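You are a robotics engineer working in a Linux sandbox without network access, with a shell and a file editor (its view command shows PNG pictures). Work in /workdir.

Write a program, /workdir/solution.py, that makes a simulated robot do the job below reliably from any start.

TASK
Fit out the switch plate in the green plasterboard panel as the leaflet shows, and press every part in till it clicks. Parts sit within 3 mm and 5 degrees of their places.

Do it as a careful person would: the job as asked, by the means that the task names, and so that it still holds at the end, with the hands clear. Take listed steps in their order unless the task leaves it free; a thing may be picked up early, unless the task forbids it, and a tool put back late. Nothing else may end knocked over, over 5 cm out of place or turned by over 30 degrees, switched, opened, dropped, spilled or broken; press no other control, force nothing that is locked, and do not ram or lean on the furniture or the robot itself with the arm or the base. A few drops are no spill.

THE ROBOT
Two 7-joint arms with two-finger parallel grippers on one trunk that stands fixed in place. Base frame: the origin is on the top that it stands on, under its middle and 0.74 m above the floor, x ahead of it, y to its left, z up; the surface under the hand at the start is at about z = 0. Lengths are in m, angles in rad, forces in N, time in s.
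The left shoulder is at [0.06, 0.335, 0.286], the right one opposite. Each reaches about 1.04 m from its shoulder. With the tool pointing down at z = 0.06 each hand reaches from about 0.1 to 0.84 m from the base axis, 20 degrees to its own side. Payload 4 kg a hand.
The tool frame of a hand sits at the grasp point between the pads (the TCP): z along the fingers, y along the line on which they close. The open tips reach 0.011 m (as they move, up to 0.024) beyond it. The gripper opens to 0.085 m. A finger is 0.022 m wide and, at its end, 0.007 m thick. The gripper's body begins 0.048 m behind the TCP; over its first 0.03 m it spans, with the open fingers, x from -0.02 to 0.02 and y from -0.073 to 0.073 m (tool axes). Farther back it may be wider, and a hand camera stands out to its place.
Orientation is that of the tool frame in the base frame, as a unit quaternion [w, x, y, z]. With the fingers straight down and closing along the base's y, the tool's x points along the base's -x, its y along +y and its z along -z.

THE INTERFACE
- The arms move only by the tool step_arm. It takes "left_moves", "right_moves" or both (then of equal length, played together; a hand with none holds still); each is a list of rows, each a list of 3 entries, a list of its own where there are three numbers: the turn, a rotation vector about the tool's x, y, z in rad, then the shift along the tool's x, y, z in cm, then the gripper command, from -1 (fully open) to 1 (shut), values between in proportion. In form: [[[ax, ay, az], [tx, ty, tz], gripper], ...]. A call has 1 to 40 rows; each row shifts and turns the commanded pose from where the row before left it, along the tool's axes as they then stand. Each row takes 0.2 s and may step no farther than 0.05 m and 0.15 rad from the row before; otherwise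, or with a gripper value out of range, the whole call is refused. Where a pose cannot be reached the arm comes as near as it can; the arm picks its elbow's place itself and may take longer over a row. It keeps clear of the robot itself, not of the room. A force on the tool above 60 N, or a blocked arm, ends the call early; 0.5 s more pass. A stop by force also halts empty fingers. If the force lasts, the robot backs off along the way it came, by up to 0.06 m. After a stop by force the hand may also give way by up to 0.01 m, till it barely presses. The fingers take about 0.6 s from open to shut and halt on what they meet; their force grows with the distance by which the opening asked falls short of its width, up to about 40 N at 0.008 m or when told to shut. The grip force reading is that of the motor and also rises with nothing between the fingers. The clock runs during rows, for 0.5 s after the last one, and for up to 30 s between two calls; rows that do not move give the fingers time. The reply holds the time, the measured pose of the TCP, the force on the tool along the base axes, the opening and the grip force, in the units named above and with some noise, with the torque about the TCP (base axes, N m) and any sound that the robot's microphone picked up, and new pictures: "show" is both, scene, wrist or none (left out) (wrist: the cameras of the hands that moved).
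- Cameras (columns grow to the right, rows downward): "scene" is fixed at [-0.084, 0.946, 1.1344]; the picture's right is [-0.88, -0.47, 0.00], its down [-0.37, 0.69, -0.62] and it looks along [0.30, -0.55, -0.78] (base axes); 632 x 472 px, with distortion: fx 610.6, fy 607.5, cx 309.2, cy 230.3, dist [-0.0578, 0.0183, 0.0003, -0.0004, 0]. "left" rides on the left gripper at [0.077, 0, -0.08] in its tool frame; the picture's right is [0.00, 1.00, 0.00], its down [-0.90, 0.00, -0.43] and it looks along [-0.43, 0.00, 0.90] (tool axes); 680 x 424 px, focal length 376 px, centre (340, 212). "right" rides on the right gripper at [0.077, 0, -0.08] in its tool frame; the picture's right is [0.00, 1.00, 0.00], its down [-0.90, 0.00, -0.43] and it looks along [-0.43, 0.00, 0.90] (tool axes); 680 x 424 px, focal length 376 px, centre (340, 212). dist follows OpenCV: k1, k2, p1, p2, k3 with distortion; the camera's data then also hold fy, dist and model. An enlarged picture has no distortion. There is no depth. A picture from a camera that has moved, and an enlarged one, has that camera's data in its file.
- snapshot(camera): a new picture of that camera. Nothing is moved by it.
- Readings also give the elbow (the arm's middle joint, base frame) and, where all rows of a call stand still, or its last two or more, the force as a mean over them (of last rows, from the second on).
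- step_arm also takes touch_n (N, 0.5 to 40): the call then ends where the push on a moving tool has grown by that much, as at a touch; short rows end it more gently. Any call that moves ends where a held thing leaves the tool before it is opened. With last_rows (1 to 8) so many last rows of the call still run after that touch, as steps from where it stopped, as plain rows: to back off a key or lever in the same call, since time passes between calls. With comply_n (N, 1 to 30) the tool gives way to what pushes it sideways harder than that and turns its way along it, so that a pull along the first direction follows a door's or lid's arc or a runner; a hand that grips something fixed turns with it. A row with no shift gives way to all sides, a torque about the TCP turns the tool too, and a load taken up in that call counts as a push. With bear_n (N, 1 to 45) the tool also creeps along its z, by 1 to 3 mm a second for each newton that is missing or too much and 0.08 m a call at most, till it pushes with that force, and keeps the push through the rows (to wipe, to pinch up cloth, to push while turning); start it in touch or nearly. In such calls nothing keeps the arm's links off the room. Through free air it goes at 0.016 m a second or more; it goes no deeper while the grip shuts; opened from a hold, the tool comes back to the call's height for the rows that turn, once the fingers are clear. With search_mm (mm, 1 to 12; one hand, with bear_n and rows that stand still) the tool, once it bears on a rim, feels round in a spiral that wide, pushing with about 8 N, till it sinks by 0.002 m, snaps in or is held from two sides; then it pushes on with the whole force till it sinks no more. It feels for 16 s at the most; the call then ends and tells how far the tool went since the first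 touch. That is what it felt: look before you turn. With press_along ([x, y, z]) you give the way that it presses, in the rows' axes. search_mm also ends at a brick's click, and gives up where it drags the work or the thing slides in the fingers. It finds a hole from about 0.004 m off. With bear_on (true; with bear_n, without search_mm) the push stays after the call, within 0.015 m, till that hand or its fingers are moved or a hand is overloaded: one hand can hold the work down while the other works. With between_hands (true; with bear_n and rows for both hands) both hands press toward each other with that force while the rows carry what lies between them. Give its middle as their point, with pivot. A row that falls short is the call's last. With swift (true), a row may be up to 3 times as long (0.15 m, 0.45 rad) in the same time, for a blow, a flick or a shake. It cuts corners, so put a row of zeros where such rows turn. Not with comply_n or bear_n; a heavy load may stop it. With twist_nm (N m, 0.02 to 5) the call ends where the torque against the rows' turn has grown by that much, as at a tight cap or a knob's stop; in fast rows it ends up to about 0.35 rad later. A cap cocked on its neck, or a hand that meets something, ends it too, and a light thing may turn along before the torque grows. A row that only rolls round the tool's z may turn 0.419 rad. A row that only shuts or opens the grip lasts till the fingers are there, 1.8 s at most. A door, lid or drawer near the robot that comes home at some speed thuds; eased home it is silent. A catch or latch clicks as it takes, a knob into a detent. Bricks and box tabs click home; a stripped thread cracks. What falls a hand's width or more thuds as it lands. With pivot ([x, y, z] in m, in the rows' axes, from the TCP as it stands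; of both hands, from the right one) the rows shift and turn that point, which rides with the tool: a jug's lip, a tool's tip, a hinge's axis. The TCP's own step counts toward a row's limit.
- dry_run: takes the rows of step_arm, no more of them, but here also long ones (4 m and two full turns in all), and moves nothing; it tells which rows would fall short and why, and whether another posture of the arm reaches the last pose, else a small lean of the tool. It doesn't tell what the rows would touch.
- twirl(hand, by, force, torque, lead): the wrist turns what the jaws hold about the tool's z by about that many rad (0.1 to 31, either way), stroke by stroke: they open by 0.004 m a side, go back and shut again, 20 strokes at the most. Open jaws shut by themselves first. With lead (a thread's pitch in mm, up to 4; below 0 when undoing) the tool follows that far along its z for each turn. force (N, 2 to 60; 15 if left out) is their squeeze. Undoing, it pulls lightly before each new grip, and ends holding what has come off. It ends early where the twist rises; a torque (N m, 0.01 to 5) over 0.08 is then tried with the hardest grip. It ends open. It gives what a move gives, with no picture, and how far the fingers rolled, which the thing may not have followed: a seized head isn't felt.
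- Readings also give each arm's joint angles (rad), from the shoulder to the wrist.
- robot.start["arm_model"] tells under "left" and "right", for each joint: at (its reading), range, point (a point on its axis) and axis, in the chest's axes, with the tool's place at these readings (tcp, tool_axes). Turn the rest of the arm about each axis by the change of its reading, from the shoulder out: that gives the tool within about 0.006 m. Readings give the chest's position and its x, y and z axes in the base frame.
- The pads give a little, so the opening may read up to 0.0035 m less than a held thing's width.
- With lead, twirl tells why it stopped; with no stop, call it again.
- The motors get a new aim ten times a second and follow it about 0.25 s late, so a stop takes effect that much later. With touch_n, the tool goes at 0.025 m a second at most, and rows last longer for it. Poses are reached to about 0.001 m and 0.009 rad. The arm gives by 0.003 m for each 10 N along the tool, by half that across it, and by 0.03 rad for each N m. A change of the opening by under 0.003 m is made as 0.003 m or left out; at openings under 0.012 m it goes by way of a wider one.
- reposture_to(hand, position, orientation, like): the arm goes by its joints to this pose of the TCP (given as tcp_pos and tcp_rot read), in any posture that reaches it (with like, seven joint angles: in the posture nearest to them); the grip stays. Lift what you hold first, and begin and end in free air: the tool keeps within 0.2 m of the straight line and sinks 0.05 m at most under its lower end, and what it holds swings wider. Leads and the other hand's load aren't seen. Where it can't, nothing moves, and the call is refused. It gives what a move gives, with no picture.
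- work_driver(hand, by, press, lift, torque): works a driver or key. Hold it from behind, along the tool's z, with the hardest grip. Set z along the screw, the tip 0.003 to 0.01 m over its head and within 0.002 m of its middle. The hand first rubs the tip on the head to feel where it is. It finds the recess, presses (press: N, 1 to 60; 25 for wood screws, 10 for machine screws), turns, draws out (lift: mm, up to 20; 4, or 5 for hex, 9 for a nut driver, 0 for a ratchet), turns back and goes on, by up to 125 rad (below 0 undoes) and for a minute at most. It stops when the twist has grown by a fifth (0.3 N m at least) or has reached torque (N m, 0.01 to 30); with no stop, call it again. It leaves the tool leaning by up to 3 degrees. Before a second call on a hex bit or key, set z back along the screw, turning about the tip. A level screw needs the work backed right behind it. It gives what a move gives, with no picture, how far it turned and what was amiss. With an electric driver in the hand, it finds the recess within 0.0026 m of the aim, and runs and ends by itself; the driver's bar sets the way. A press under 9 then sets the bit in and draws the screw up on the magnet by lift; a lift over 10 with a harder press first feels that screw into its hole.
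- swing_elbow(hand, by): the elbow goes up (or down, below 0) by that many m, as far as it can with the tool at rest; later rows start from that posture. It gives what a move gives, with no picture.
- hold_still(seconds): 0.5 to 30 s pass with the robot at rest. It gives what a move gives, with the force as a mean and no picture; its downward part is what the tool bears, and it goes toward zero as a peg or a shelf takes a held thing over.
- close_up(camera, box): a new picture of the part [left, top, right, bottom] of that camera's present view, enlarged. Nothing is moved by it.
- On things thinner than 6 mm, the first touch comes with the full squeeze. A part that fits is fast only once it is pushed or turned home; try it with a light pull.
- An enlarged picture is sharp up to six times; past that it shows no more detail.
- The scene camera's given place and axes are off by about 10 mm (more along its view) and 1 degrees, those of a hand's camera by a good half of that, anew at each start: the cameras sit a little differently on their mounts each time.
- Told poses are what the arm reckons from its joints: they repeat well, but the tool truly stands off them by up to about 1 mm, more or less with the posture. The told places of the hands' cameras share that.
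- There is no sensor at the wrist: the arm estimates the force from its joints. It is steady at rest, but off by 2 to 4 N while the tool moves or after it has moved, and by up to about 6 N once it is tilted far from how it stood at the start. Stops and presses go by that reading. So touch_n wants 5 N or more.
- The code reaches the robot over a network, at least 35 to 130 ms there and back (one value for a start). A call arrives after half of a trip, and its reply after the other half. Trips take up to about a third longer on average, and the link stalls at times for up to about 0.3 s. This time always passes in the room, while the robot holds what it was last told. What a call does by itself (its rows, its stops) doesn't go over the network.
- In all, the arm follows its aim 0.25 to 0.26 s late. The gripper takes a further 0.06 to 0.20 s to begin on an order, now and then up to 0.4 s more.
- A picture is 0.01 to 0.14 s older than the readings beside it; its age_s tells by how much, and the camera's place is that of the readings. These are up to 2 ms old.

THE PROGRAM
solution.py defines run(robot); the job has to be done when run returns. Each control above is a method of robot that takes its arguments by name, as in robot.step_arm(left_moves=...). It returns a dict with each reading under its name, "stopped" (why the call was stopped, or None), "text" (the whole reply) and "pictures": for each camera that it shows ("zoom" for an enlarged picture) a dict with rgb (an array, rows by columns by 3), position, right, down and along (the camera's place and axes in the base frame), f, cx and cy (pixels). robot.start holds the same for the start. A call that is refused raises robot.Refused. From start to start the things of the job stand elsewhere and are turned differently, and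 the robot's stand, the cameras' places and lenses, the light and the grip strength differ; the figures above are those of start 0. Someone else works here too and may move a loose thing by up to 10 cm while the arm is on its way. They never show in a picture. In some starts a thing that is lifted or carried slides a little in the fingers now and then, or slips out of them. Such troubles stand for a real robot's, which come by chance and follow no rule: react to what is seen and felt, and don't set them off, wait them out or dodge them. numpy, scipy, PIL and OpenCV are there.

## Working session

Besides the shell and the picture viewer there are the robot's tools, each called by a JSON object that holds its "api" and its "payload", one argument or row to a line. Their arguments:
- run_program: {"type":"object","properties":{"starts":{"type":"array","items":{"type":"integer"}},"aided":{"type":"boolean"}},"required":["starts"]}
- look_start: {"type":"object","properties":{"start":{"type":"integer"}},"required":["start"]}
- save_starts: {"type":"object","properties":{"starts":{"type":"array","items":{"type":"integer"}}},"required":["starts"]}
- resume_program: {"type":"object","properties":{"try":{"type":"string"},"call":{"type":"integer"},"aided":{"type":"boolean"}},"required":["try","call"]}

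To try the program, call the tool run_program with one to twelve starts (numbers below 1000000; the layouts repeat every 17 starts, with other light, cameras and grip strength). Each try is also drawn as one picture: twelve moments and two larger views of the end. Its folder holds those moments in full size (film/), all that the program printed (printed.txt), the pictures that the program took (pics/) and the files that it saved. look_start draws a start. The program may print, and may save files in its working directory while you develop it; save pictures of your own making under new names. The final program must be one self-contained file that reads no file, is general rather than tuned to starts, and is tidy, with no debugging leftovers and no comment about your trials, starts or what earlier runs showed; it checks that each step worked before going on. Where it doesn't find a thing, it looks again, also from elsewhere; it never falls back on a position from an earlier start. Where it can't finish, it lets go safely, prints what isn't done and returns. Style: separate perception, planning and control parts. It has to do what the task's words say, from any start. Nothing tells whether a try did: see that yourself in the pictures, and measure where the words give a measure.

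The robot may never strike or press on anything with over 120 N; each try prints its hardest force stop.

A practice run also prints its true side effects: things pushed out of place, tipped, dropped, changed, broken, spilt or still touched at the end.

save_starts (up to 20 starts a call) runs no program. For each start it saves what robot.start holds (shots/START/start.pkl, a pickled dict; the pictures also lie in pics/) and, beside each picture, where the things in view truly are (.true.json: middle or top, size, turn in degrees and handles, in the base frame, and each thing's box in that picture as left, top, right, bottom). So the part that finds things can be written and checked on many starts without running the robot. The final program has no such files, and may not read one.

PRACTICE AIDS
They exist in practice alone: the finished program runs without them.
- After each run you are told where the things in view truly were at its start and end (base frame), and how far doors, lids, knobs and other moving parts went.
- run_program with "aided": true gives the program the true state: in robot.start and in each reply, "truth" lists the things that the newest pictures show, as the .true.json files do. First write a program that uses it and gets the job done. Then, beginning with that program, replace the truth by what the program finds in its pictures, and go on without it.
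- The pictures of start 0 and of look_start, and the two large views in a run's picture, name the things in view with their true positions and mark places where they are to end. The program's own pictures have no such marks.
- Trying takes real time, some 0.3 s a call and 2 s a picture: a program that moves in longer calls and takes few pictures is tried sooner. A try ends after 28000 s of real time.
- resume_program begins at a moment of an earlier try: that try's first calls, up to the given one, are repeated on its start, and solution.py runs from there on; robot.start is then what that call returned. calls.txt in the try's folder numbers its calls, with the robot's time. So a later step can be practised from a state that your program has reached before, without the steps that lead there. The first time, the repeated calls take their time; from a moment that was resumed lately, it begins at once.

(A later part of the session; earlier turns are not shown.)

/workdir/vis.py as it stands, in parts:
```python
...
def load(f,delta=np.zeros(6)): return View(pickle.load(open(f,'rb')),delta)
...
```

```bash
cd /workdir && cat m3.py && cat exp.py && cat solution.py && cat mont.py && ls runs
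```

```text
import vis,sys
from vis import *
from mont import mont
DL={'left':np.r_[np.radians([-0.2,0.05,0]),2.3e-3,1e-3,9.9e-3],'right':np.r_[np.radians([0.16,0.08,-0.3]),3.3e-3,-3.5e-3,10.3e-3]}
def narrow(bw=18.5,bl=40,bh=25,fw=22.3,fl=44.8,fh=6.5,tw=17,tl=38,th=4):
    s=Shape(); s.prism(rect(bw,bl),-bh,0,0.8); s.prism(rect(fw,fl),0,fh,0.3); s.prism(rect(tw,tl),fh,fh+th,0.7); return s
def switch(mw=8,ml=18,**k):
    s=narrow(**k); s.rim(rect(mw,ml),k.get('fh',6.5)+k.get('th',4),1,0); return s.done()
def data(jw=13,jl=16,jh=5,**k):
    z=k.get('fh',6.5)+k.get('th',4); return narrow(**k).prism(rect(jw,jl),z,z+jh,0.2).done()
def aerial(jd=9.5,jh=6,**k):
    z=k.get('fh',6.5)+k.get('th',4); return narrow(**k).prism(disc(jd,n=24),z,z+jh,0).done()
def dimmer(jd=6,jh=14,**k):
    z=k.get('fh',6.5)+k.get('th',4); return narrow(**k).prism(disc(jd,n=24),z,z+jh,0.5).done()
def socket(bw=40,bl=40,bh=25,fw=44.8,fl=44.8,fh=16,d=38,zf=-1,pd=5,px=9.5):
    s=Shape(); s.prism(rect(bw,bl),-bh,0,0.8); s.prism(rect(fw,fl),0,fh,0.4); s.rim(disc(d),fh,1,-1,0); return s.done()
def cover(w=22,l=44.8,h=9):
    return Shape().prism(rect(w,l),0,h,0.4)
def rocker(**k): return cover(**k).done()
def roundc(d=11,**k): return cover(**k).rim(disc(d,n=24),k.get('h',9),1,-1).done()
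def squarec(a=15,b=17,**k): return cover(**k).rim(rect(a,b),k.get('h',9),1,-1).done()
def knob(d=30,h=16): return Shape().prism(disc(d),0,h,1.0).done()
def stopper(d=37,h=10,d2=16,h2=27): return Shape().prism(disc(d),0,h,0).prism(disc(d2,n=24),h,h2,1.0).done()
def support(W=286,L=60,t=3,ww=45.5,wl=45.5,pitch=71):
    s=Shape(3).prism(rect(W,L),-t,0,0.3)
    for k in range(4): s.rim(rect(ww,wl,(k-1.5)*pitch),0,1,-1)
    return s.done()
def front(W=296,L=80,t=13,ww=46,wl=46,pitch=71): return support(W,L,t,ww,wl,pitch)
N=dict(bw=18.5,bl=40,bh=25,fw=22.3,fl=44.8,fh=6.5,tw=17,tl=38,th=4)
C=dict(w=22,l=44.8,h=9)
JOBS={'switch_module3':(switch,dict(N,mw=8,ml=18),-7),'switch_module5':(switch,dict(N,mw=8,ml=18),-7),'data_module8':(data,dict(N,jw=13,jl=16,jh=5),-4.5),'aerial_module7':(aerial,dict(N,jd=9.5,jh=6),-4),
'dimmer_module9':(dimmer,dict(N,bw=40,fw=44.8,tw=38,jd=6,jh=14),0),'socket_module2':(socket,dict(bw=40,bl=40,bh=25,fw=44.8,fl=44.8,fh=16,d=38),-4.5),
'rocker4':(rocker,C,4.5),'round_hole_cover10':(roundc,dict(C,d=11),4.5),'square_hole_cover11':(squarec,dict(C,a=15,b=17),4.5),'dimmer_cover12':(roundc,dict(C,w=44.8,d=8),4.5),
'dimmer_knob14':(knob,dict(d=30,h=16),8),'dust_stopper15':(stopper,dict(d=37,h=10,d2=16,h2=27),13.5),'support_frame1':(support,dict(W=286,L=60,t=3,ww=45.5,wl=45.5,pitch=71),-5.5),'front_frame13':(front,dict(W=296,L=80,t=13,ww=46,wl=46,pitch=71),-6.5)}
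if __name__=='__main__':
  ims=[]
  for n,(mk,D,zc) in JOBS.items():
    if len(sys.argv)>1 and not any(a in n for a in sys.argv[1:]): continue
    fs=sorted(glob.glob(f'runs/006_start3/{n}_*.pkl')); pics=[pickle.load(open(f,'rb')) for f in fs]; d=DL[pics[0]['hand']]
    vs=[View(p,d) for p in pics]
    idx=int(''.join(c for c in n if c.isdigit())); t=eval(open('runs/004_start3/printed.txt').readline())[idx]
    best=None; sh=mk(**D)
    for ax in ([0,1,0],[0,-1,0],[1,0,0],[-1,0,0]) if t['tilt'] else ([0,1,0],):
      for dy in (0,90) if t['tilt'] else (0,):
        R=expm([0,0,np.radians(t['yaw']+dy)])@expm(np.radians(t['tilt'])*np.array(ax)); T=pose(R,t['centre']-R@[0,0,zc*MM])
        sc=np.mean([match(sh,T,v,1e-3)['w'].mean() for v in vs])
        if best is None or sc>best[0]: best=sc,T,ax,dy
    print(n,best[0],best[2:]); T=best[1]
    _,T,_=joint_fit(lambda:sh,{},T,vs,[1.5e-3]*3+[1e-3]*3,False,d,per_view=0.0005,verbose=False)
    D,T,_=joint_fit(mk,D,T,vs,[1e-3]*4+[0.5e-3]*4+[0.25e-3]*3,False,d,per_view=0.0003)
    ims+=[draw(mk(**D),T,v) for v in (vs[0],vs[2])]
  mont(ims,'v/a.jpg',4,0.7)
from lib1 import *
import vis, m3
from vis import View,fit,pose,inv,xf,MM,show,Shape,rect,disc,draw,MOUNT,nudge
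DL=m3.DL
def panel(): 
    s=Shape(4); s.rim(rect(330,170),0,1,1,0.3); s.rim(rect(267,57),0,1,0); s.rim(rect(119.6,11.7,0,-70),0,1,0); return s.done()
NN=dict(bw=18.6,bl=40,bh=25,fw=22,fl=44.6,fh=7,tw=16,tl=38.6,th=4)
SH=dict(panel=panel(),support=m3.support(286,60,3,45.4,45.4),front=m3.front(296,80,13,46.4,46.4),switch=m3.switch(**NN),data=m3.data(13.4,16,5,**NN),aerial=m3.aerial(9.6,6.5,**NN),
 dimmer=m3.dimmer(6,14,**dict(NN,bw=41.2,fw=44.6,tw=38.6)),socket=m3.socket(41.2,40,25,44.6,44.6,16,39),rocker=m3.rocker(w=22,l=44.6,h=9.5),round=m3.roundc(11,w=22,l=44.6,h=9),square=m3.squarec(14.5,17,w=22,l=44.6,h=9),
 dcover=m3.roundc(8,w=44.6,l=44.6,h=9),knob=m3.knob(30,16),stopper=m3.stopper(37,11,16,27))
SIG=[2e-3]*3+[1e-3]*3+[5e-4]*3+[3e-4]*2
class X(Bot):
    n=0
    def view(s,h,name,P=None,size=None):
        s.n+=1; s.nm=f'{s.n:02d}_{name}'; return View(s.shot(h,s.nm,P,size),DL[h])
    def dr(s,v,*items):
        im=None
        for sh,T in items: im=draw(sh,T,v,im)
        cv2.imwrite(s.nm+'_d.png',im)
    def T(s,h): p,R=s.pose(h); return pose(R,p)
    def to(s,h,*Ts,**kw): return s.go(h,*[(T[:3,3],T[:3,:3]) for T in Ts],**kw)
    def st(s,h,tag=''):
        r=s.last; print(tag,r['time_s'],r[h+'_tcp_pos'],r[h+'_tcp_rot'],'F',r[h+'_ft_force'],'M',r[h+'_moment'],'o',r[h+'_opening'],r[h+'_grip_force'],{k:v for k,v in r.items() if not k.startswith(('left','right','chest')) and k not in('stopped','time_s','text','pictures','truth') and v is not None})
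    def locate(s,h,kind,T,heads,size,d=0.22,prior=None):
        vs=[]
        for hd,lean in heads:
            R=tool(hd,lean); s.go(h,(lookat(T[:3,3],R,d),R)); vs.append(s.view(h,kind,T[:3,3] if size else None,size))
        T,sc=fit(SH[kind],T,vs,SIG,prior); print(kind,show(T),round(sc,2)); s.dr(vs[-1],(SH[kind],T)); return T
    def bear(s,h,f,n=5,**kw):
        s.call(h,[[[0,0,0],[0,0,0],s.g[h]]]*n,bear_n=f,**kw); s.st(h,f'bear{f}')
def up(T,d): return pose(p=[0,0,d])@T
def tr(x=0,y=0,z=0): return pose(p=[x,y,z])
def rz(a): return pose(Rz(a))
FL=pose(FLIP)
LEVEL=[1e-3,1e-3,1,.05,.05,.05]
def level(T): return pose(Rz(np.arctan2(T[1,0],T[0,0])),T[:3,3])
def support2():
    s=Shape(2).prism(rect(286,60),-5,0,0.3)
    for k in range(4): s.rim(rect(45.4,45.4,(k-1.5)*71),0,1,-1)
    return s.done()
SH['support']=support2()
def pick(b,h,kind,T,zt,w,extra=0.016,turn=0.,lean=0.):
    G=tr(z=zt)@rz(turn)@FL@pose(Ry(lean))@tr(z=-tip(w))
    b.g[h]=g_of(w+extra); b.to(h,up(T@G,0.05)); b.to(h,T@G,step=0.01); b.grip(h,1); b.st(h,'grip'); b.to(h,up(T@G,0.1))
    return inhand(b,h,kind,inv(G))
def inhand(b,h,kind,H,size=0.075):
    v=b.view(h,'held',(b.T(h)@H)[:3,3],size); T,sc=fit(SH[kind],v.tool@H,[v],SIG[3:],[.05,.05,.05,.003,.003,.003]); print('inhand',show(inv(v.tool@H)@T),round(sc,2)); b.dr(v,(SH[kind],T))
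    return inv(v.tool)@T
def target(b,h,kind,H,F,x,size=0.12):
    v=b.view(h,'tgt',xf(F,[x,0,0]),size); held=v.tool@H
    F2,sc=fit(SH['support'],F,[v],SIG[3:],[1e-3,1e-3,.01,.003,.003,.001],others=[(SH[kind].solids,held)]); print('target',show(inv(F)@F2),round(sc,2)); b.dr(v,(SH[kind],held),(SH['support'],F2))
    return F2
def touch(b,h,T,depth,n=6):
    b.to(h,up(T,-depth),step=0.002,touch_n=n)
def unload(b,h):
    b.bear(h,1.5,6)
def seat(b,h,kind,H,F,x,z,hover,flip=None,extra=0.010,w=0.0446,off=(0,0),size=0.075):
    S=F@tr(x,0,z)
    if flip is None: flip=(S@inv(H))[1,0]*(1 if h=='left' else -1)>0.5 or (S@inv(H))[0,0]<-0.5
    fl=rz(np.pi*flip); S=S@fl
    b.to(h,up(S@inv(H),hover+0.03)); b.to(h,up(S@inv(H),hover)); H=inhand(b,h,kind,H,size); F=target(b,h,kind,H,F,x,0.12 if size else None)
    S=F@tr(x,0,z)@fl; A=S@tr(off[0],off[1])@inv(H)
    touch(b,h,A,0.003,5); print('  touch',show(inv(S)@b.T(h)@H),b.last[h+'_ft_force'])
    for f in (3,6,10,15,20,25,30,38,45):
        if b.last.get('heard'): break
        b.call(h,[[[0,0,0],[0,0,0],b.g[h]]]*5,bear_n=f); print('    ',f,show(inv(S)@b.T(h)@H),b.last[h+'_ft_force'])
    b.call(h,[[[0,0,0],[0,0,0],b.g[h]]]*6,bear_n=1.5); print('  unloaded',show(inv(S)@b.T(h)@H))
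    b.grip(h,g_of(w+extra)); b.to(h,up(b.T(h),0.06))
    T=b.locate(h,kind,S,[(0,0.45),(1 if h=='left' else -1,0.0)],size and 0.08); print('rel',show(inv(F)@T))
    return F
def stand(b,h,kind,T,zc,alpha,site,head):
    """T lying; pick leaning alpha with the camera at the low side, set upright"""
    if T[2,0]<0: T=T@rz(np.pi)
    th=np.arccos(T[2,2])-alpha
    G=tr(z=0.0035)@pose(Ry(th))@rz(np.pi)@FL@tr(z=0.004-tip(0.0446))
    b.g[h]=g_of(0.06); b.to(h,up(T@G,0.06)); b.to(h,T@G,step=0.01); b.grip(h,1); b.st(h,'grip'); b.to(h,up(T@G,0.1))
    H=inhand(b,h,kind,inv(G))
    S=pose(Rz(head+np.pi),site+np.array([0,0,0.025]))
    b.to(h,up(S@inv(H),0.06)); H=inhand(b,h,kind,H); b.to(h,up(S@inv(H),0.01)); touch(b,h,S@inv(H),0.003,5); print('  touch',show(inv(S)@b.T(h)@H),b.last[h+'_ft_force'])
    b.grip(h,g_of(0.06)); b.to(h,up(b.T(h),0.08))
    return b.locate(h,kind,S,[(0,0.45),(1,0.0)],0.08)
def rv(r,p): return pose(expm(np.radians(r)),np.array(p)*MM)
import sys,os,time; sys.path.insert(0,'/workdir')
from exp import *
def run(robot):
    b=X(robot); h='left'; b.g[h]=-1
    F=b.locate(h,'support',pose(Rz(np.radians(-92.7)),[0.3855,-0.0533,0.065]),[(0,0.45)],None,0.22,LEVEL)
    T=pose(Rz(np.radians(168.4-180)),[0.2843,0.238,0.0345])
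    H=pick(b,h,'socket',T,0.008,0.0446); F=seat(b,h,'socket',H,F,-0.1065,-0.005,0.04)
    T=rv([0,0,109.65-180],[552.17,266.81,34.18])
    H=pick(b,h,'dimmer',T,0.001,0.0446); F=seat(b,h,'dimmer',H,F,0.1065,-0.005,0.04)
    for kind,T,x in (('aerial',rv([23.18,-85.95,23.95],[469.91,243.96,19.75]),0.0355-0.0113),('switch',rv([-33.62,-81.83,-36.77],[374.8,278.28,20.01]),-0.0355-0.0113),('switch',rv([-54.08,-74.03,-57.37],[448.03,170.82,19.97]),-0.0355+0.0113)):
        T=stand(b,h,kind,T,0,0.45,np.array([0.42,0.35,0.009]),-1.2)
        if T[0,0]<0: T=T@rz(np.pi)
        H=pick(b,h,kind,T,0.002,0.0446); F=seat(b,h,kind,H,F,x,-0.005,0.04)
import sys,cv2,numpy as np,os
def mont(files,out,cols=3,scale=1.0,label=True):
    ims=[]
    for f in files:
        im=cv2.imread(f) if isinstance(f,str) else f
        can=np.zeros((424,680,3),np.uint8)
        if im.shape[0]>424 or im.shape[1]>680:
            s=min(424/im.shape[0],680/im.shape[1]); im=cv2.resize(im,None,fx=s,fy=s,interpolation=cv2.INTER_AREA)
        im=im[:424,:680]; can[:im.shape[0],:im.shape[1]]=im
        if label and isinstance(f,str): cv2.putText(can,os.path.basename(f)[:-4],(5,18),0,0.6,(0,255,255),2)
        ims.append(can)
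    while len(ims)%cols: ims.append(ims[0]*0)
    M=np.vstack([np.hstack(ims[i:i+cols]) for i in range(0,len(ims),cols)])
    if scale!=1: M=cv2.resize(M,None,fx=scale,fy=scale,interpolation=cv2.INTER_AREA)
    cv2.imwrite(out,M,[1,88])
if __name__=='__main__':
    mont(sys.argv[4:],sys.argv[1],int(sys.argv[2]),float(sys.argv[3]))
002_start1
003_start3
004_start3
005_start3
006_start3
007_start3
008_start3
009_start3
010_start3
```

```bash
cd /workdir && cat runs/010_start3/printed.txt | cut -c1-260 && ls runs/010_start3 runs/010_start3/film && python3 -c "
import pickle,json
s=pickle.load(open('shots/3/start.pkl','rb'))
print(s.keys()); print(json.dumps(s['arm_model'])[:3000]); print(s['text'])
"; cat shots/3/pics/000_left.true.json | head -c 3000
```

```text
support p[385.57 -52.99  64.33] yaw -92.74 zax [-0.   -0.02] 1.000 0.8
grip 77.9 [0.2837, 0.2381, 0.0646] [-0.002, 0.995, -0.104, -0.002] F [1.1, 0.8, 1.0] M [-0.16, 0.29, 0.02] o 0.0444 47.6 {}
inhand p[ 0.36  0.29 -0.96] yaw -0.03 zax [-0.4   0.22] 1.000 0.9
inhand p[ 0.03  0.12 -0.15] yaw -0.32 zax [-0.23 -0.22] 1.000 0.81
target p[-0.13  0.1  -0.5 ] yaw 0.09 zax [-0. -0.] 1.000 0.8
  touch p[0.65 0.39 3.03] yaw -0.29 zax [-0.14 -0.63] 1.000 [-0.5, 0.4, -0.6]
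     3 p[0.47 0.53 1.73] yaw -0.29 zax [-0.38 -0.56] 1.000 [-1.5, -1.6, 2.4]
     6 p[0.52 0.58 1.73] yaw -0.29 zax [-0.46 -0.64] 1.000 [-2.0, -1.1, 4.7]
     10 p[0.47 0.63 1.63] yaw -0.29 zax [-0.38 -0.56] 1.000 [-2.9, -0.3, 9.0]
     15 p[0.53 0.68 1.53] yaw -0.46 zax [-0.3  -0.64] 1.000 [-3.8, 0.6, 13.3]
   SOUND heard snap
     20 p[0.65 0.09 0.43] yaw -0.45 zax [-0.3  -0.48] 1.000 [-6.3, 1.5, 20.4]
  unloaded p[0.65 0.09 0.43] yaw -0.45 zax [-0.3  -0.48] 1.000
socket p[390.1   53.92  60.26] yaw -92.80 zax [ 2.24 -1.46] 0.999 0.65
rel p[-106.88   -0.51   -3.59] yaw -0.15 zax [1.35 2.3 ] 0.999
grip 114.8 [0.5523, 0.2666, 0.0574] [-0.002, 0.818, -0.576, 0.0] F [0.1, 1.0, 0.2] M [-0.16, 0.04, 0.01] o 0.0444 47.6 {}
inhand p[-0.07  0.3  -1.35] yaw 0.14 zax [-0.41  0.3 ] 1.000 0.62
inhand p[ 0.15 -0.01  0.16] yaw -0.12 zax [-0.13  0.06] 1.000 0.71
target p[-0.11 -0.16  0.13] yaw 0.07 zax [-0. -0.] 1.000 0.6
  touch p[-0.1   0.31  4.26] yaw -0.08 zax [ 0.03 -0.19] 1.000 [-0.1, 0.6, 0.8]
     3 p[-0.1   0.31  4.16] yaw -0.15 zax [ 0.03 -0.19] 1.000 [0.0, 1.0, 2.7]
     6 p[-0.07  0.37  3.95] yaw -0.15 zax [-0.05 -0.11] 1.000 [-0.5, 2.2, 6.0]
     10 p[-0.06  0.3   3.85] yaw -0.15 zax [-0.05  0.05] 1.000 [-0.9, 3.4, 9.1]
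     15 p[-0.03  0.37  3.75] yaw -0.15 zax [-0.13  0.13] 1.000 [-1.6, 5.0, 14.1]
     20 p[0.   0.34 3.75] yaw -0.15 zax [-0.22  0.21] 1.000 [-2.7, 6.9, 19.0]
     25 p[0.   0.34 3.75] yaw -0.15 zax [-0.22  0.21] 1.000 [-3.7, 8.7, 23.8]
     30 p[0.2  0.45 3.65] yaw -0.15 zax [-0.22  0.21] 1.000 [-4.9, 11.1, 30.1]
     38 p[0.19 0.55 3.65] yaw -0.15 zax [-0.22  0.21] 1.000 [-7.9, 14.1, 38.5]
     45 p[0.22 0.58 3.65] yaw -0.15 zax [-0.3   0.13] 1.000 [-8.7, 14.7, 44.3]
  unloaded p[-0.1   0.37  4.56] yaw -0.32 zax [ 0.04 -0.35] 1.000
dimmer p[ 380.67 -159.19   61.75] yaw -92.96 zax [ 0.78 -2.75] 0.999 0.64
rel p[ 1.0655e+02 -5.0000e-02 -2.1900e+00] yaw -0.38 zax [2.71 0.9 ] 0.999
grip 161.1 [0.4597, 0.2381, 0.0358] [0.214, -0.255, 0.941, 0.059] F [1.2, -0.1, 0.8] M [0.01, 0.25, 0.0] o 0.0444 47.6 {}
inhand p[-1.01 -0.56 -2.97] yaw 0.24 zax [-0.1   0.94] 1.000 0.73
inhand p[0.48 0.1  0.73] yaw -0.04 zax [ 1.02 -0.24] 1.000 0.71
  touch p[-0.41 -0.13 -1.69] yaw 0.10 zax [-0.28  0.01] 1.000 [-1.4, 2.6, -0.3]
aerial p[419.59 351.29  33.15] yaw 111.26 zax [0.44 0.21] 1.000 0.72
grip 188.4 [0.4199, 0.3508, 0.0573] [0.002, 0.826, -0.564, -0.002] F [0.2, 0.6, 0.4] M [-0.01, 0.14, 0.08] o 0.0444 47.6 {}
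inhand p[-0.54  0.25 -0.72] yaw 0.09 zax [-0.83 -0.02] 1.000 0.71
stopped stopped in row 2 (left hand): the held thing left the tool; the comman
inhand p[-0.67 -0.36 -1.86] yaw 0.48 zax [ 0.06 -0.38] 1.000 0.18
target p[0.39 0.01 0.05] yaw -0.07 zax [ 0. -0.] 1.000 0.6
  touch p[-0.19 -1.29 32.12] yaw 0.48 zax [ 0.2 -0.7] 1.000 [-1.0, -0.1, 0.1]
     3 p[ 0.06 -0.7  31.81] yaw 0.39 zax [ 0.04 -0.87] 1.000 [-1.3, -0.6, 3.4]
     6 p[ 1.000e-02 -9.400e-01  3.141e+01] yaw 0.32 zax [-0.04 -0.79] 1.000 [-2.9, 0.0, 6.4]
     10 p[ 1.000e-02 -9.400e-01  3.131e+01] yaw 0.32 zax [-0.04 -0.79] 1.000 [-3.8, 1.2, 10.1]
     15 p[ 0.3  -1.25 30.91] yaw 0.31 zax [-0.2  -0.95] 1.000 [-5.5, 3.2, 15.2]
     20 p[ 1.44 -2.17 30.31] yaw 0.15 zax [-0.21 -0.79] 1.000 [-7.0, 3.3, 19.4]
     25 p[ 1.48 -2.16 30.21] yaw 0.23 zax [-0.28 -1.04] 1.000 [-7.8, 4.5, 24.7]
     30 p[ 1.45 -2.16 30.2 ] yaw 0.23 zax [-0.44 -1.04] 1.000 [-8.8, 6.2, 30.0]
     38 p[ 1.56 -2.18 30.1 ] yaw 0.23 zax [-0.44 -1.2 ] 1.000 [-10.7, 8.9, 38.9]
     45 p[ 1.56 -2.18 30.1 ] yaw 0.23 zax [-0.44 -1.2 ] 1.000 [-11.8, 10.6, 44.3]
  unloaded p[-0.71 -1.64 31.42] yaw 0.32 zax [ 0.28 -0.62] 1.000
aerial p[384.1  -77.44  62.92] yaw -93.77 zax [ 0.14 13.61] 0.971 0.28
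rel p[24.34 -0.28 -1.07] yaw -1.11 zax [-13.62  -0.49] 0.971
SHORT 0.053459928685446106 [-1.108, 1.035, -1.501, 2.536, -1.497, -0.747, -0.761]
grip 228.6 [0.3682, 0.2867, 0.0898] [0.206, 0.378, 0.899, -0.081] F [-1.6, 0.1, -0.7] M [-0.06, -0.04, -0.08] o 0.0 37.7 {}
inhand p[-0.42 -0.17  1.35] yaw 0.56 zax [-0.34  0.06] 1.000 0.18
SHORT 0.01636171278054447 [-1.314, 2.201, -2.299, 2.147, -1.84, -1.632, 3.063]
inhand p[-0.56  0.2   0.53] yaw 1.61 zax [ 0.43 -0.83] 1.000 0.07
SHORT 0.058242032925933385 [-1.314, 2.199, -2.299, 2.147, -1.84, -1.632, 3.061]
SHORT 0.07112924491320406 [-1.312, 2.196, -2.297, 2.155, -1.833, -1.628, 3.06]
  touch p[-9.95 12.39 64.49] yaw 17.68 zax [ -1.43 -25.2 ] 0.898 [-1.8, 2.9, -1.1]
switch p[419.9  350.03  33.06] yaw 111.52 zax [ 0.3  -1.95] 0.999 0.02
grip 254.8 [0.4205, 0.3496, 0.0571] [-0.013, 0.827, -0.561, -0.011] F [-0.9, 0.1, 0.0] M [-0.03, 0.1, 0.05] o 0.0 37.9 {}
inhand p[ 0.25  0.04 -0.26] yaw -0.18 zax [ 0.04 -0.08] 1.000 0.04
inhand p[-1.32  0.37 -3.27] yaw 0.44 zax [-0.49  1.32] 1.000 0.31
target p[0.23 0.57 0.06] yaw -0.03 zax [ 0. -0.] 1.000 0.71
  touch p[ 0.07 -0.74 -3.91] yaw 0.18 zax [-0.26  0.11] 1.000 [-1.0, 0.0, 1.2]
     3 p[ 0.17 -0.66 -6.1 ] yaw 0.10 zax [-0.25 -0.05] 1.000 [-0.8, 0.2, 1.9]
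     6 p[  0.06  -0.36 -11.7 ] yaw 0.10 zax [-0.25 -0.05] 1.000 [-1.3, 0.2, 1.1]
     10 p[  0.55  -0.04 -30.  ] yaw 0.10 zax [-0.25 -0.05] 1.000 [-1.2, -0.3, -0.4]
     15 p[  1.65   0.39 -40.31] yaw -0.07 zax [-0.5   0.19] 1.000 [-0.3, 0.1, 15.0]
     20 p[  1.69   0.26 -40.41] yaw -0.15 zax [-0.58  0.27] 1.000 [-0.9, 1.3, 19.1]
     25 p[  2.     0.43 -40.52] yaw -0.23 zax [-0.83  0.35] 1.000 [-3.2, 2.7, 24.9]
     30 p[  2.13   0.6  -40.72] yaw -0.23 zax [-0.91  0.43] 1.000 [-2.5, 4.4, 30.7]
     38 p[  2.27   0.49 -40.83] yaw -0.39 zax [-0.99  0.67] 1.000 [-3.8, 6.5, 38.6]
     45 p[  2.67   0.84 -40.93] yaw -0.39 zax [-1.23  0.58] 1.000 [-4.7, 6.4, 46.5]
  unloaded p[  1.59   1.31 -40.5 ] yaw 0.18 zax [-0.26 -0.05] 1.000
SHORT 0.009729850975220534 [0.131, 1.323, -1.632, 1.696, -1.812, -1.62, 2.929]
   SOUND heard thud
SHORT 0.004624127584414689 [0.056, 1.009, -1.491, 1.616, -2.117, -1.478, 0.517]
switch p[391.35  -4.94  64.71] yaw -93.10 zax [2.12 4.33] 0.996 0.11
rel p[-48.65   3.01   0.64] yaw -0.41 zax [-4.43  1.92] 0.996
grip 301.3 [0.4448, 0.1812, 0.0364] [0.18, 0.576, 0.787, -0.13] F [0.0, 0.9, -1.3] M [-0.17, 0.07, -0.06] o 0.0444 48.0 {}
inhand p[-0.61 -0.53 -1.45] yaw 0.00 zax [0.02 0.2 ] 1.000 0.66
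SHORT 0.03068500094947857 [-1.236, 2.196, -2.316, 2.128, -1.817, -1.632, 3.061]
inhand p[0.18 0.21 0.56] yaw -0.03 zax [-0.01 -0.13] 1.000 0.67
SHORT 0.06366379047773728 [-1.237, 2.197, -2.316, 2.133, -1.812, -1.628, 3.067]
SHORT 0.07570476749650788 [-1.225, 2.199, -2.33, 2.14, -1.806, -1.644, 3.053]
  touch p[-28.93   7.9   64.6 ] yaw 13.56 zax [ -2.95 -24.02] 0.906 [-1.8, 1.6, -2.5]
switch p[420.23 349.64  30.83] yaw 110.37 zax [0.91 0.82] 1.000 0.02
grip 327.0 [0.4202, 0.3496, 0.055] [0.012, 0.823, -0.569, -0.002] F [0.5, -0.8, 0.8] M [0.22, 0.17, 0.02] o 0.0 38.1 {}
inhand p[-0.25 -0.47  0.16] yaw 0.12 zax [ 0.06 -0.05] 1.000 0.05
inhand p[ 0.1  -0.2  -1.73] yaw 1.22 zax [-0.23 -2.88] 0.999 0.36
target p[-0.09  0.1   0.04] yaw -0.09 zax [-0.  0.] 1.000 0.06
  touch p[-0.37 -0.33  4.55] yaw -0.01 zax [-0.03 -0.41] 1.000 [-0.2, -0.5, 0.6]
     3 p[-0.27 -0.33  4.55] yaw -0.01 zax [-0.03 -0.41] 1.000 [-0.3, -0.3, 2.5]
     6 p[-0.27 -0.33  4.45] yaw -0.01 zax [-0.03 -0.41] 1.000 [-0.9, 0.6, 6.2]
     10 p[-0.31 -0.29  4.44] yaw -0.01 zax [ 0.05 -0.49] 1.000 [-1.6, 1.6, 10.0]
     15 p[-0.31 -0.29  4.44] yaw -0.01 zax [ 0.05 -0.49] 1.000 [-2.3, 2.5, 13.9]
     20 p[-0.24 -0.26  4.35] yaw -0.17 zax [-0.12 -0.33] 1.000 [-2.9, 4.0, 19.6]
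     25 p[-0.24 -0.26  4.35] yaw -0.17 zax [-0.12 -0.33] 1.000 [-3.9, 5.3, 25.3]
     30 p[-0.28 -0.33  4.35] yaw -0.17 zax [-0.04 -0.41] 1.000 [-4.5, 6.1, 29.1]
     38 p[-0.24 -0.32  4.24] yaw -0.17 zax [-0.11 -0.65] 1.000 [-4.3, 8.2, 38.2]
     45 p[-0.24 -0.32  4.24] yaw -0.17 zax [-0.11 -0.65] 1.000 [-5.6, 9.9, 45.8]
  unloaded p[-0.37 -0.48  4.56] yaw -0.01 zax [-0.04 -0.08] 1.000
switch p[390.94 -29.29  56.58] yaw -92.36 zax [ 2.32 -0.03] 0.999 0.12
rel p[-24.22   3.6   -7.53] yaw 0.42 zax [-0.09  2.32] 0.999
runs/010_start3:
01_support.pkl
01_support.png
01_support_d.png
02_held.pkl
02_held.png
02_held_d.png
03_held.pkl
03_held.png
03_held_d.png
04_tgt.pkl
04_tgt.png
04_tgt_d.png
05_socket.pkl
05_socket.png
06_socket.pkl
06_socket.png
06_socket_d.png
07_held.pkl
07_held.png
07_held_d.png
08_held.pkl
08_held.png
08_held_d.png
09_tgt.pkl
09_tgt.png
09_tgt_d.png
10_dimmer.pkl
10_dimmer.png
11_dimmer.pkl
11_dimmer.png
11_dimmer_d.png
12_held.pkl
12_held.png
12_held_d.png
13_held.pkl
13_held.png
13_held_d.png
14_aerial.pkl
14_aerial.png
15_aerial.pkl
15_aerial.png
15_aerial_d.png
16_held.pkl
16_held.png
16_held_d.png
17_held.pkl
17_held.png
17_held_d.png
18_tgt.pkl
18_tgt.png
18_tgt_d.png
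19_aerial.pkl
19_aerial.png
20_aerial.pkl
20_aerial.png
20_aerial_d.png
21_held.pkl
21_held.png
21_held_d.png
22_held.pkl
22_held.png
22_held_d.png
23_switch.pkl
23_switch.png
24_switch.pkl
24_switch.png
24_switch_d.png
25_held.pkl
25_held.png
25_held_d.png
26_held.pkl
26_held.png
26_held_d.png
27_tgt.pkl
27_tgt.png
27_tgt_d.png
28_switch.pkl
28_switch.png
29_switch.pkl
29_switch.png
29_switch_d.png
30_held.pkl
30_held.png
30_held_d.png
31_held.pkl
31_held.png
31_held_d.png
32_switch.pkl
32_switch.png
33_switch.pkl
33_switch.png
33_switch_d.png
34_held.pkl
34_held.png
34_held_d.png
35_held.pkl
35_held.png
35_held_d.png
36_tgt.pkl
36_tgt.png
36_tgt_d.png
37_switch.pkl
37_switch.png
38_switch.pkl
38_switch.png
38_switch_d.png
calls.txt
film
film.png
pics
printed.txt
solution.py

runs/010_start3/film:
00_68s.png
01_88s.png
02_100s.png
03_119s.png
04_135s.png
05_160s.png
06_181s.png
07_218s.png
08_244s.png
09_291s.png
10_326s.png
11_362s.png
dict_keys(['stopped', 'text', 'time_s', 'left_tcp_pos', 'left_tcp_rot', 'left_ft_force', 'left_moment', 'left_opening', 'left_grip_force', 'left_joint angles', 'left_elbow', 'right_tcp_pos', 'right_tcp_rot', 'right_ft_force', 'right_moment', 'right_opening', 'right_grip_force', 'right_joint angles', 'right_elbow', 'chest position', 'chest axes', 'pictures', 'arm_model'])
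{"left": {"at": [0.26721, 0.38607, -0.40631, 1.39696, 0.15219, 1.38928, 2.46737], "range": [[-3.05433, 3.05433], [-2.19911, 2.19911], [-3.05433, 3.05433], [0.03491, 2.53073], [-3.05433, 3.05433], [-2.04204, 2.04204], [-3.05433, 3.05433]], "point": [[0.06, 0.33, -0.1283], [0.0614, 0.3352, 0.0], [0.1395, 0.3204, 0.1949], [0.2121, 0.2945, 0.3908], [0.3685, 0.1615, 0.3541], [0.4498, 0.0963, 0.335], [0.4497, 0.0962, 0.1675]], "axis": [[0.0, 0.0, -1.0], [0.2641, 0.9645, 0.0], [0.3632, -0.0995, 0.9264], [0.5957, 0.7893, -0.1488], [0.7684, -0.614, -0.1806], [0.6243, 0.7812, 0.0002], [0.0001, 0.0002, -1.0]], "slides": [false, false, false, false, false, false, false], "tcp": [0.4497, 0.0962, 0.0255], "tool_axes": [[-1.0, -0.0001, -0.0001], [-0.0001, 1.0, 0.0002], [0.0001, 0.0002, -1.0]]}, "right": {"at": [2.10801, -0.54123, 1.29311, 1.74742, 0.52081, 1.56067, 2.27783], "range": [[-3.05433, 3.05433], [-2.19911, 2.19911], [-3.05433, 3.05433], [0.03491, 2.53073], [-3.05433, 3.05433], [-2.04204, 2.04204], [-3.05433, 3.05433]], "point": [[0.06, -0.33, -0.1283], [0.0646, -0.3272, 0.0], [0.1256, -0.4171, 0.1804], [0.1768, -0.5066, 0.3638], [0.3078, -0.3444, 0.3646], [0.3764, -0.2636, 0.3633], [0.3764, -0.264, 0.1959]], "axis": [[0.0, 0.0, 1.0], [-0.8591, -0.5117, 0.0], [-0.2636, 0.4426, -0.8571], [-0.6574, 0.5678, 0.4954], [-0.6486, -0.761, 0.0116], [-0.7611, 0.6487, -0.0024], [-0.0009, 0.0027, 1.0]], "slides": [false, false, false, false, false, false, false], "tcp": [0.3765, -0.2643, 0.0538], "tool_axes": [[-1.0, -0.0012, -0.0009], [-0.0012, 1.0, -0.0027], [0.0009, -0.0027, -1.0]]}}
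time_s: 0.0
left_tcp_pos: [0.4498, 0.096, 0.3111]
left_tcp_rot: [0.0, 0.0, 1.0, 0.0]
left_ft_force: [0.0, 0.0, 0.0]
left_moment: [0.0, 0.0, 0.0]
left_opening: 0.0852
left_grip_force: 0.0
left_joint angles: [0.267, 0.386, -0.407, 1.396, 0.152, 1.389, 2.468]
left_elbow: [0.2121, 0.2939, 0.6771]
right_tcp_pos: [0.3765, -0.2642, 0.3396]
right_tcp_rot: [0.0, -0.001, 1.0, -0.002]
right_ft_force: [0.0, 0.0, 0.0]
right_moment: [0.0, 0.0, 0.0]
right_opening: 0.0852
right_grip_force: 0.0
right_joint angles: [2.108, -0.541, 1.293, 1.747, 0.52, 1.56, 2.278]
right_elbow: [0.1769, -0.507, 0.65]
chest position: [-0.0, -0.0, 0.2858]
chest axes: [[1.0, 0.0, 0.0], [0.0, 1.0, 0.0], [0.0, 0.0, 1.0]]
{"time_s": 0.0, "things": [{"name": "plasterboard panel", "centre": [0.385, -0.054, 0.03], "size": [0.33, 0.17, 0.06], "yaw": -93.0, "tilt": 0, "foot_top_z": [0.0, 0.06], "box": [0, 0, 358, 156]}, {"name": "support frame", "centre": [0.42, 0.345, 0.015], "size": [0.286, 0.06, 0.011], "yaw": 0.0, "tilt": 0, "foot_top_z": [0.009, 0.02], "box": [538, 0, 668, 221]}, {"name": "socket module", "centre": [0.284, 0.237, 0.03], "size": [0.045, 0.045, 0.041], "yaw": 168.0, "tilt": 0, "foot_top_z": [0.009, 0.05]}, {"name": "switch module", "centre": [0.38, 0.272, 0.02], "size": [0.022, 0.045, 0.036], "yaw": -45.0, "tilt": 86, "foot_top_z": [0.007, 0.032], "box": [506, 0, 573, 67]}, {"name": "rocker", "centre": [0.316, -0.437, 0.014], "size": [0.022, 0.045, 0.009], "yaw": -69.0, "tilt": 0, "foot_top_z": [0.009, 0.018]}, {"name": "switch module", "centre": [0.45, 0.163, 0.02], "size": [0.022, 0.045, 0.036], "yaw": -72.0, "tilt": 86, "foot_top_z": [0.007, 0.032], "box": [384, 86, 431, 142]}, {"name": "rocker", "centre": [0.235, -0.347, 0.009], "size": [0.022, 0.045, 0.009], "yaw": 128.0, "tilt": 25, "foot_top_z":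 [0.0, 0.017]}, {"name": "aerial module", "centre": [0.473, 0.245, 0.02], "size": [0.022, 0.045, 0.042], "yaw": 30.0, "tilt": 86, "foot_top_z": [0.007, 0.032], "box": [461, 115, 519, 169]}, {"name": "data module", "centre": [0.541, 0.127, 0.014], "size": [0.022, 0.045, 0.041], "yaw": -72.0, "tilt": 111, "foot_top_z": [-0.003, 0.032], "box": [345, 177, 391, 224]}, {"name": "dimmer module", "centre": [0.552, 0.266, 0.034], "size": [0.045, 0.045, 0.05], "yaw": 110.0, "tilt": 0, "foot_top_z": [0.009, 0.059], "box": [471, 186, 529, 245]}, {"name": "round hole cover", "centre": [0.385, -0.285, 0.014], "size": [0.022, 0.045, 0.009], "yaw": -90.0, "tilt": 0, "foot_top_z": [0.009, 0.018]}, {"name": "square hole cover", "centre": [0.446, -0.337, 0.014], "size": [0.022, 0.045, 0.009], "yaw": 82.0, "tilt": 0, "foot_top_z": [0.009, 0.018]}, {"name": "dimmer cover", "centre": [0.31, -0.347, 0.014], "size": [0.045, 0.045, 0.009], "yaw": -159.0, "tilt": 0, "foot_top_z": [0.009, 0.018]}, {"name": "front frame", "centre": [0.515, -0.466, 0.014], "size": [0.296, 0.08, 0.013], "yaw": -176.0, "tilt": 6, "foot_top_z": [0.0, 0.027]}, {"name": "dimmer knob", "centre": [0.486, -0.276, 0.017], "size": [0.03, 0.03, 0.016], "yaw": -66.0, "tilt": 0, "foot_top_z": [0.009, 0.025]}, {"name": "dust stopper", "centre": [0.505, -0.347, 0.023], "size": [0.037, 0.037, 0.027], "yaw": -90.0, "tilt": 0, "foot_top_z": [0.009, 0.036]}]}
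```

View /workdir/start0/pics/000_scene.png

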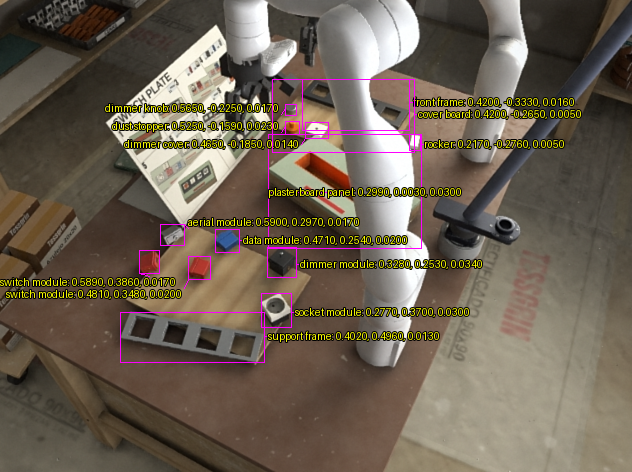

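View /workdir/runs/010_start3/film.png

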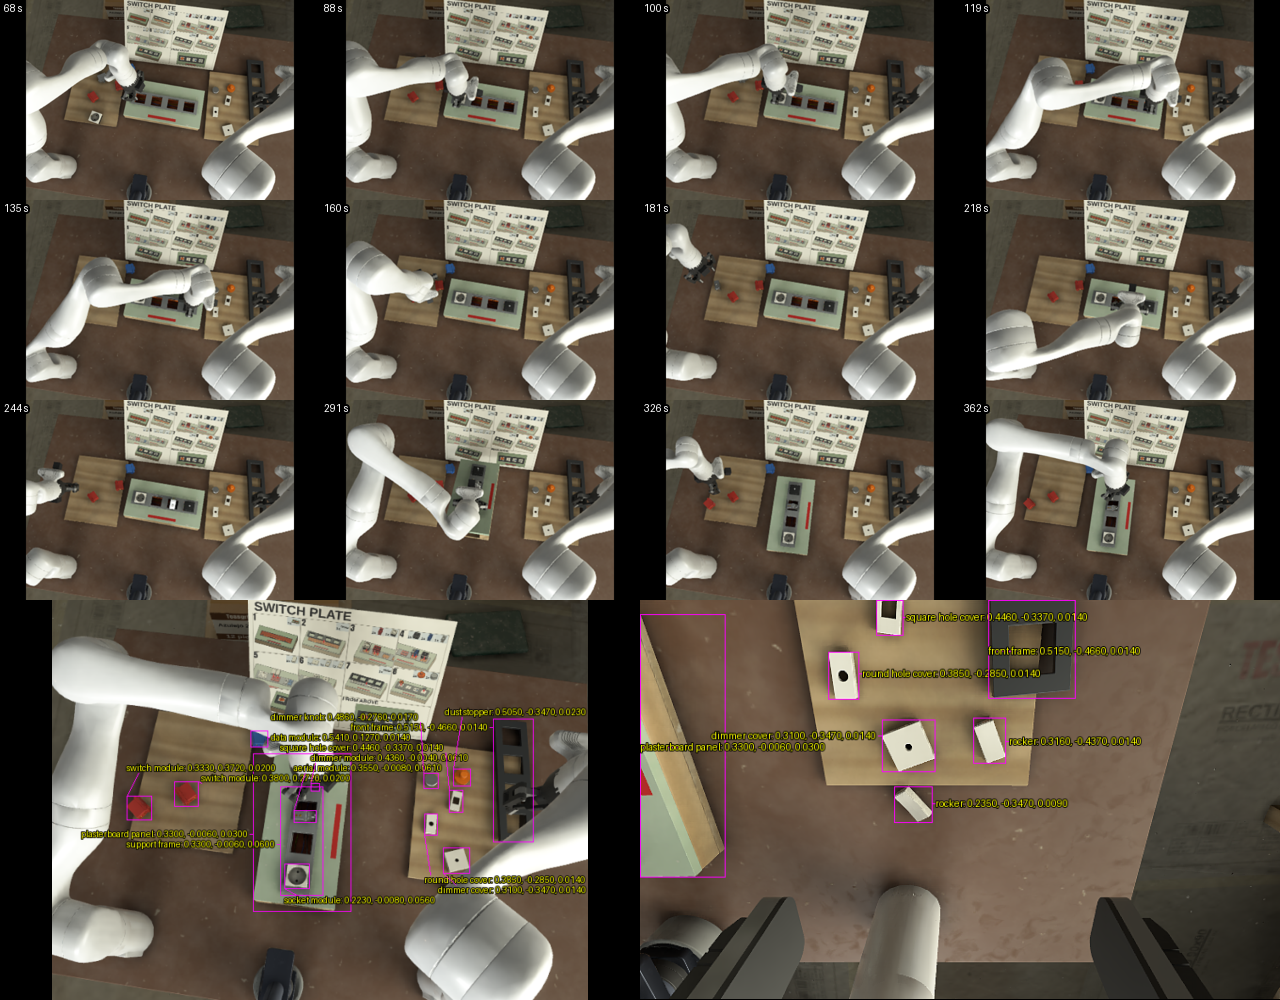

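```bash
cd /workdir && ls runs/00[2-6]*/ | head -150 | tr '\n' ' '; ls pics v; cd runs/010_start3 && python3 ../../mont.py /workdir/v/a.jpg 3 0.8 03_held_d.png 04_tgt_d.png 06_socket_d.png 11_dimmer_d.png 12_held_d.png 16_held_d.png 17_held_d.png 19_aerial.png 20_aerial.png
```

```text
runs/002_start1/: pics  runs/003_start3/: calls.txt film film.png pics printed.txt solution.py  runs/004_start3/: aerial_module7.pkl aerial_module7.png calls.txt data_module8.pkl data_module8.png dimmer_cover12.pkl dimmer_cover12.png dimmer_knob14.pkl dimmer_knob14.png dimmer_module9.pkl dimmer_module9.png dust_stopper15.pkl dust_stopper15.png film film.png front_frame13.pkl front_frame13.png leaf_00.pkl leaf_00.png leaf_01.pkl leaf_01.png leaf_02.pkl leaf_02.png leaf_03.pkl leaf_03.png leaf_10.pkl leaf_10.png leaf_11.pkl leaf_11.png leaf_12.pkl leaf_12.png leaf_13.pkl leaf_13.png leaf_20.pkl leaf_20.png leaf_21.pkl leaf_21.png leaf_22.pkl leaf_22.png leaf_23.pkl leaf_23.png leaf_30.pkl leaf_30.png leaf_31.pkl leaf_31.png leaf_32.pkl leaf_32.png leaf_33.pkl leaf_33.png leaf_all.pkl leaf_all.png pics printed.txt rocker4.pkl rocker4.png rocker6.pkl rocker6.png round_hole_cover10.pkl round_hole_cover10.png socket_module2.pkl socket_module2.png solution.py square_hole_cover11.pkl square_hole_cover11.png switch_module3.pkl switch_module3.png switch_module5.pkl switch_module5.png  runs/005_start3/: calls.txt film film.png fing-0.2.pkl fing-0.2.png fing-0.4.pkl fing-0.4.png fing-0.6.pkl fing-0.6.png fing-0.8.pkl fing-0.8.png fing-1.pkl fing-1.png fing0.2.pkl fing0.2.png fing0.4.pkl fing0.4.png fing0.6.pkl fing0.6.png fing0.8.pkl fing0.8.png fing0.pkl fing0.png fing1.pkl fing1.png panel0.pkl panel0.png panel0_r.pkl panel1.pkl panel1.png panel1_r.pkl panel2.pkl panel2.png panel2_r.pkl panel3.pkl panel3.png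 panel3_r.pkl panel4.pkl panel4.png panel4_r.pkl panel5.pkl panel5.png panel5_r.pkl panel6.pkl panel6.png panel6_r.pkl panel7.pkl panel7.png panel7_r.pkl panel8.pkl panel8.png panel8_r.pkl panel9.pkl panel9.png panel9_r.pkl pics printed.txt solution.py  runs/006_start3/: aerial_module7_0.pkl aerial_module7_0.png aerial_module7_1.pkl aerial_module7_1.png aerial_module7_2.pkl aerial_module7_2.png aerial_module7_3.pkl aerial_module7_3.png pics:

v:
a.jpg
covs.jpg
leaf.jpg
leaf.png
left.jpg
m0.jpg
m12.jpg
m15.jpg
m3.jpg
m6.jpg
m9.jpg
mods.jpg
right.jpg
sc.jpg
```

View /workdir/v/a.jpg

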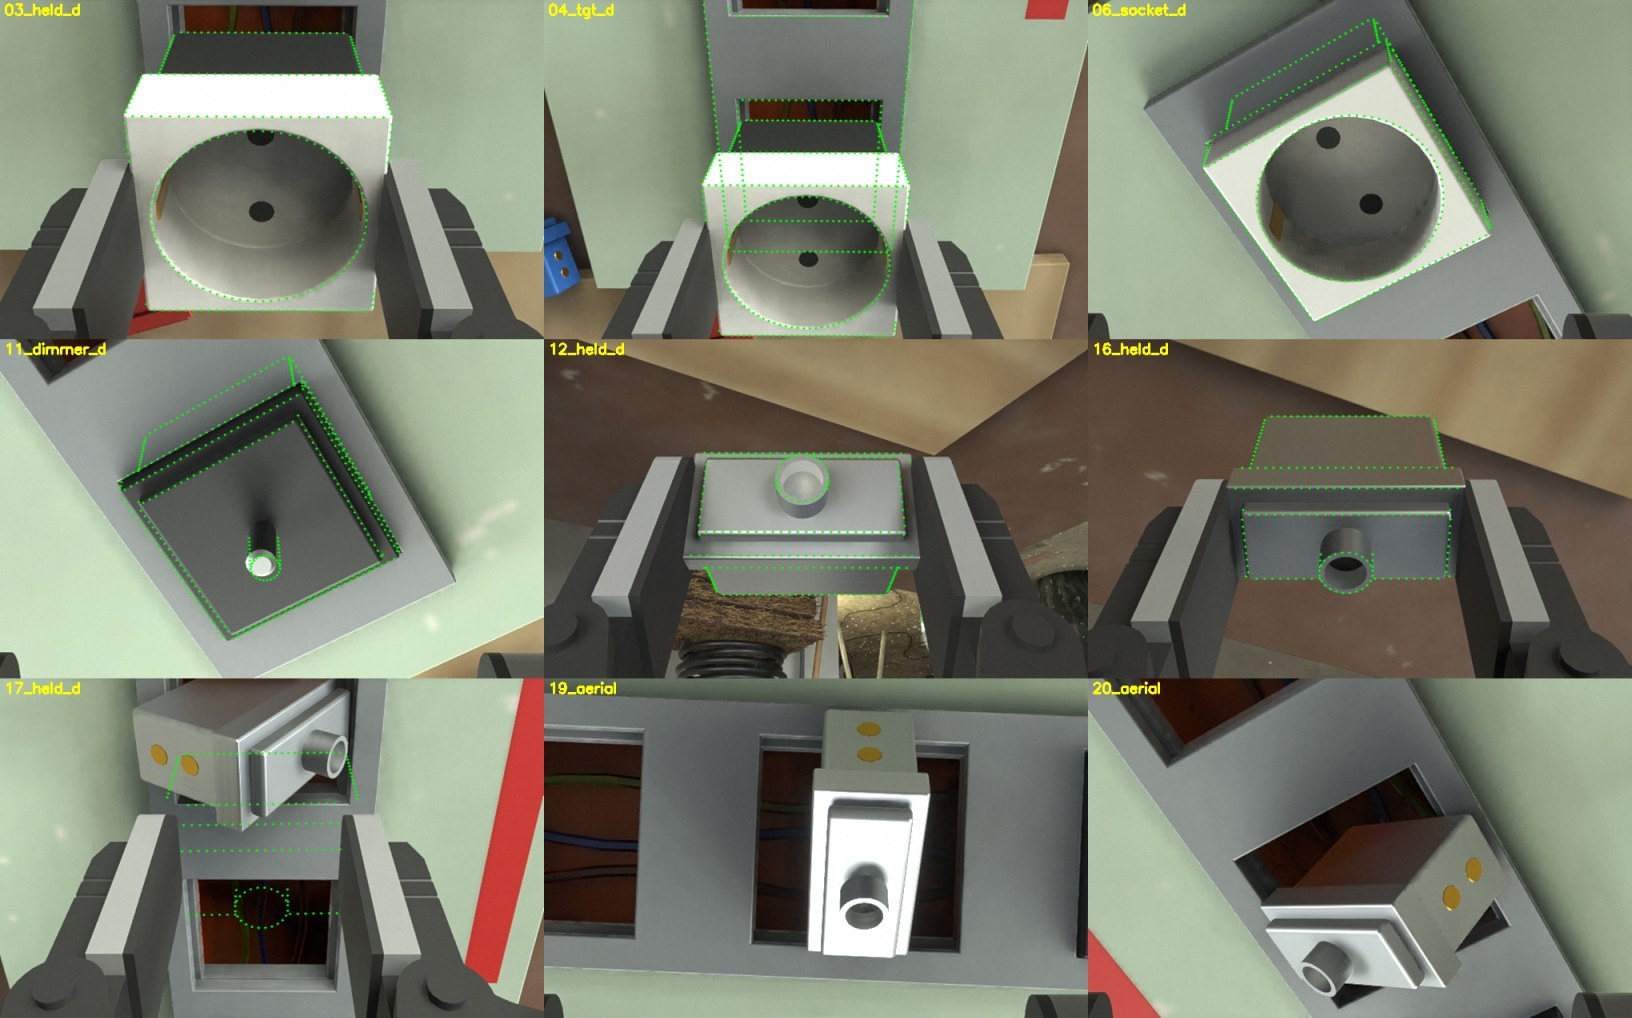

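View /workdir/v/leaf.jpg

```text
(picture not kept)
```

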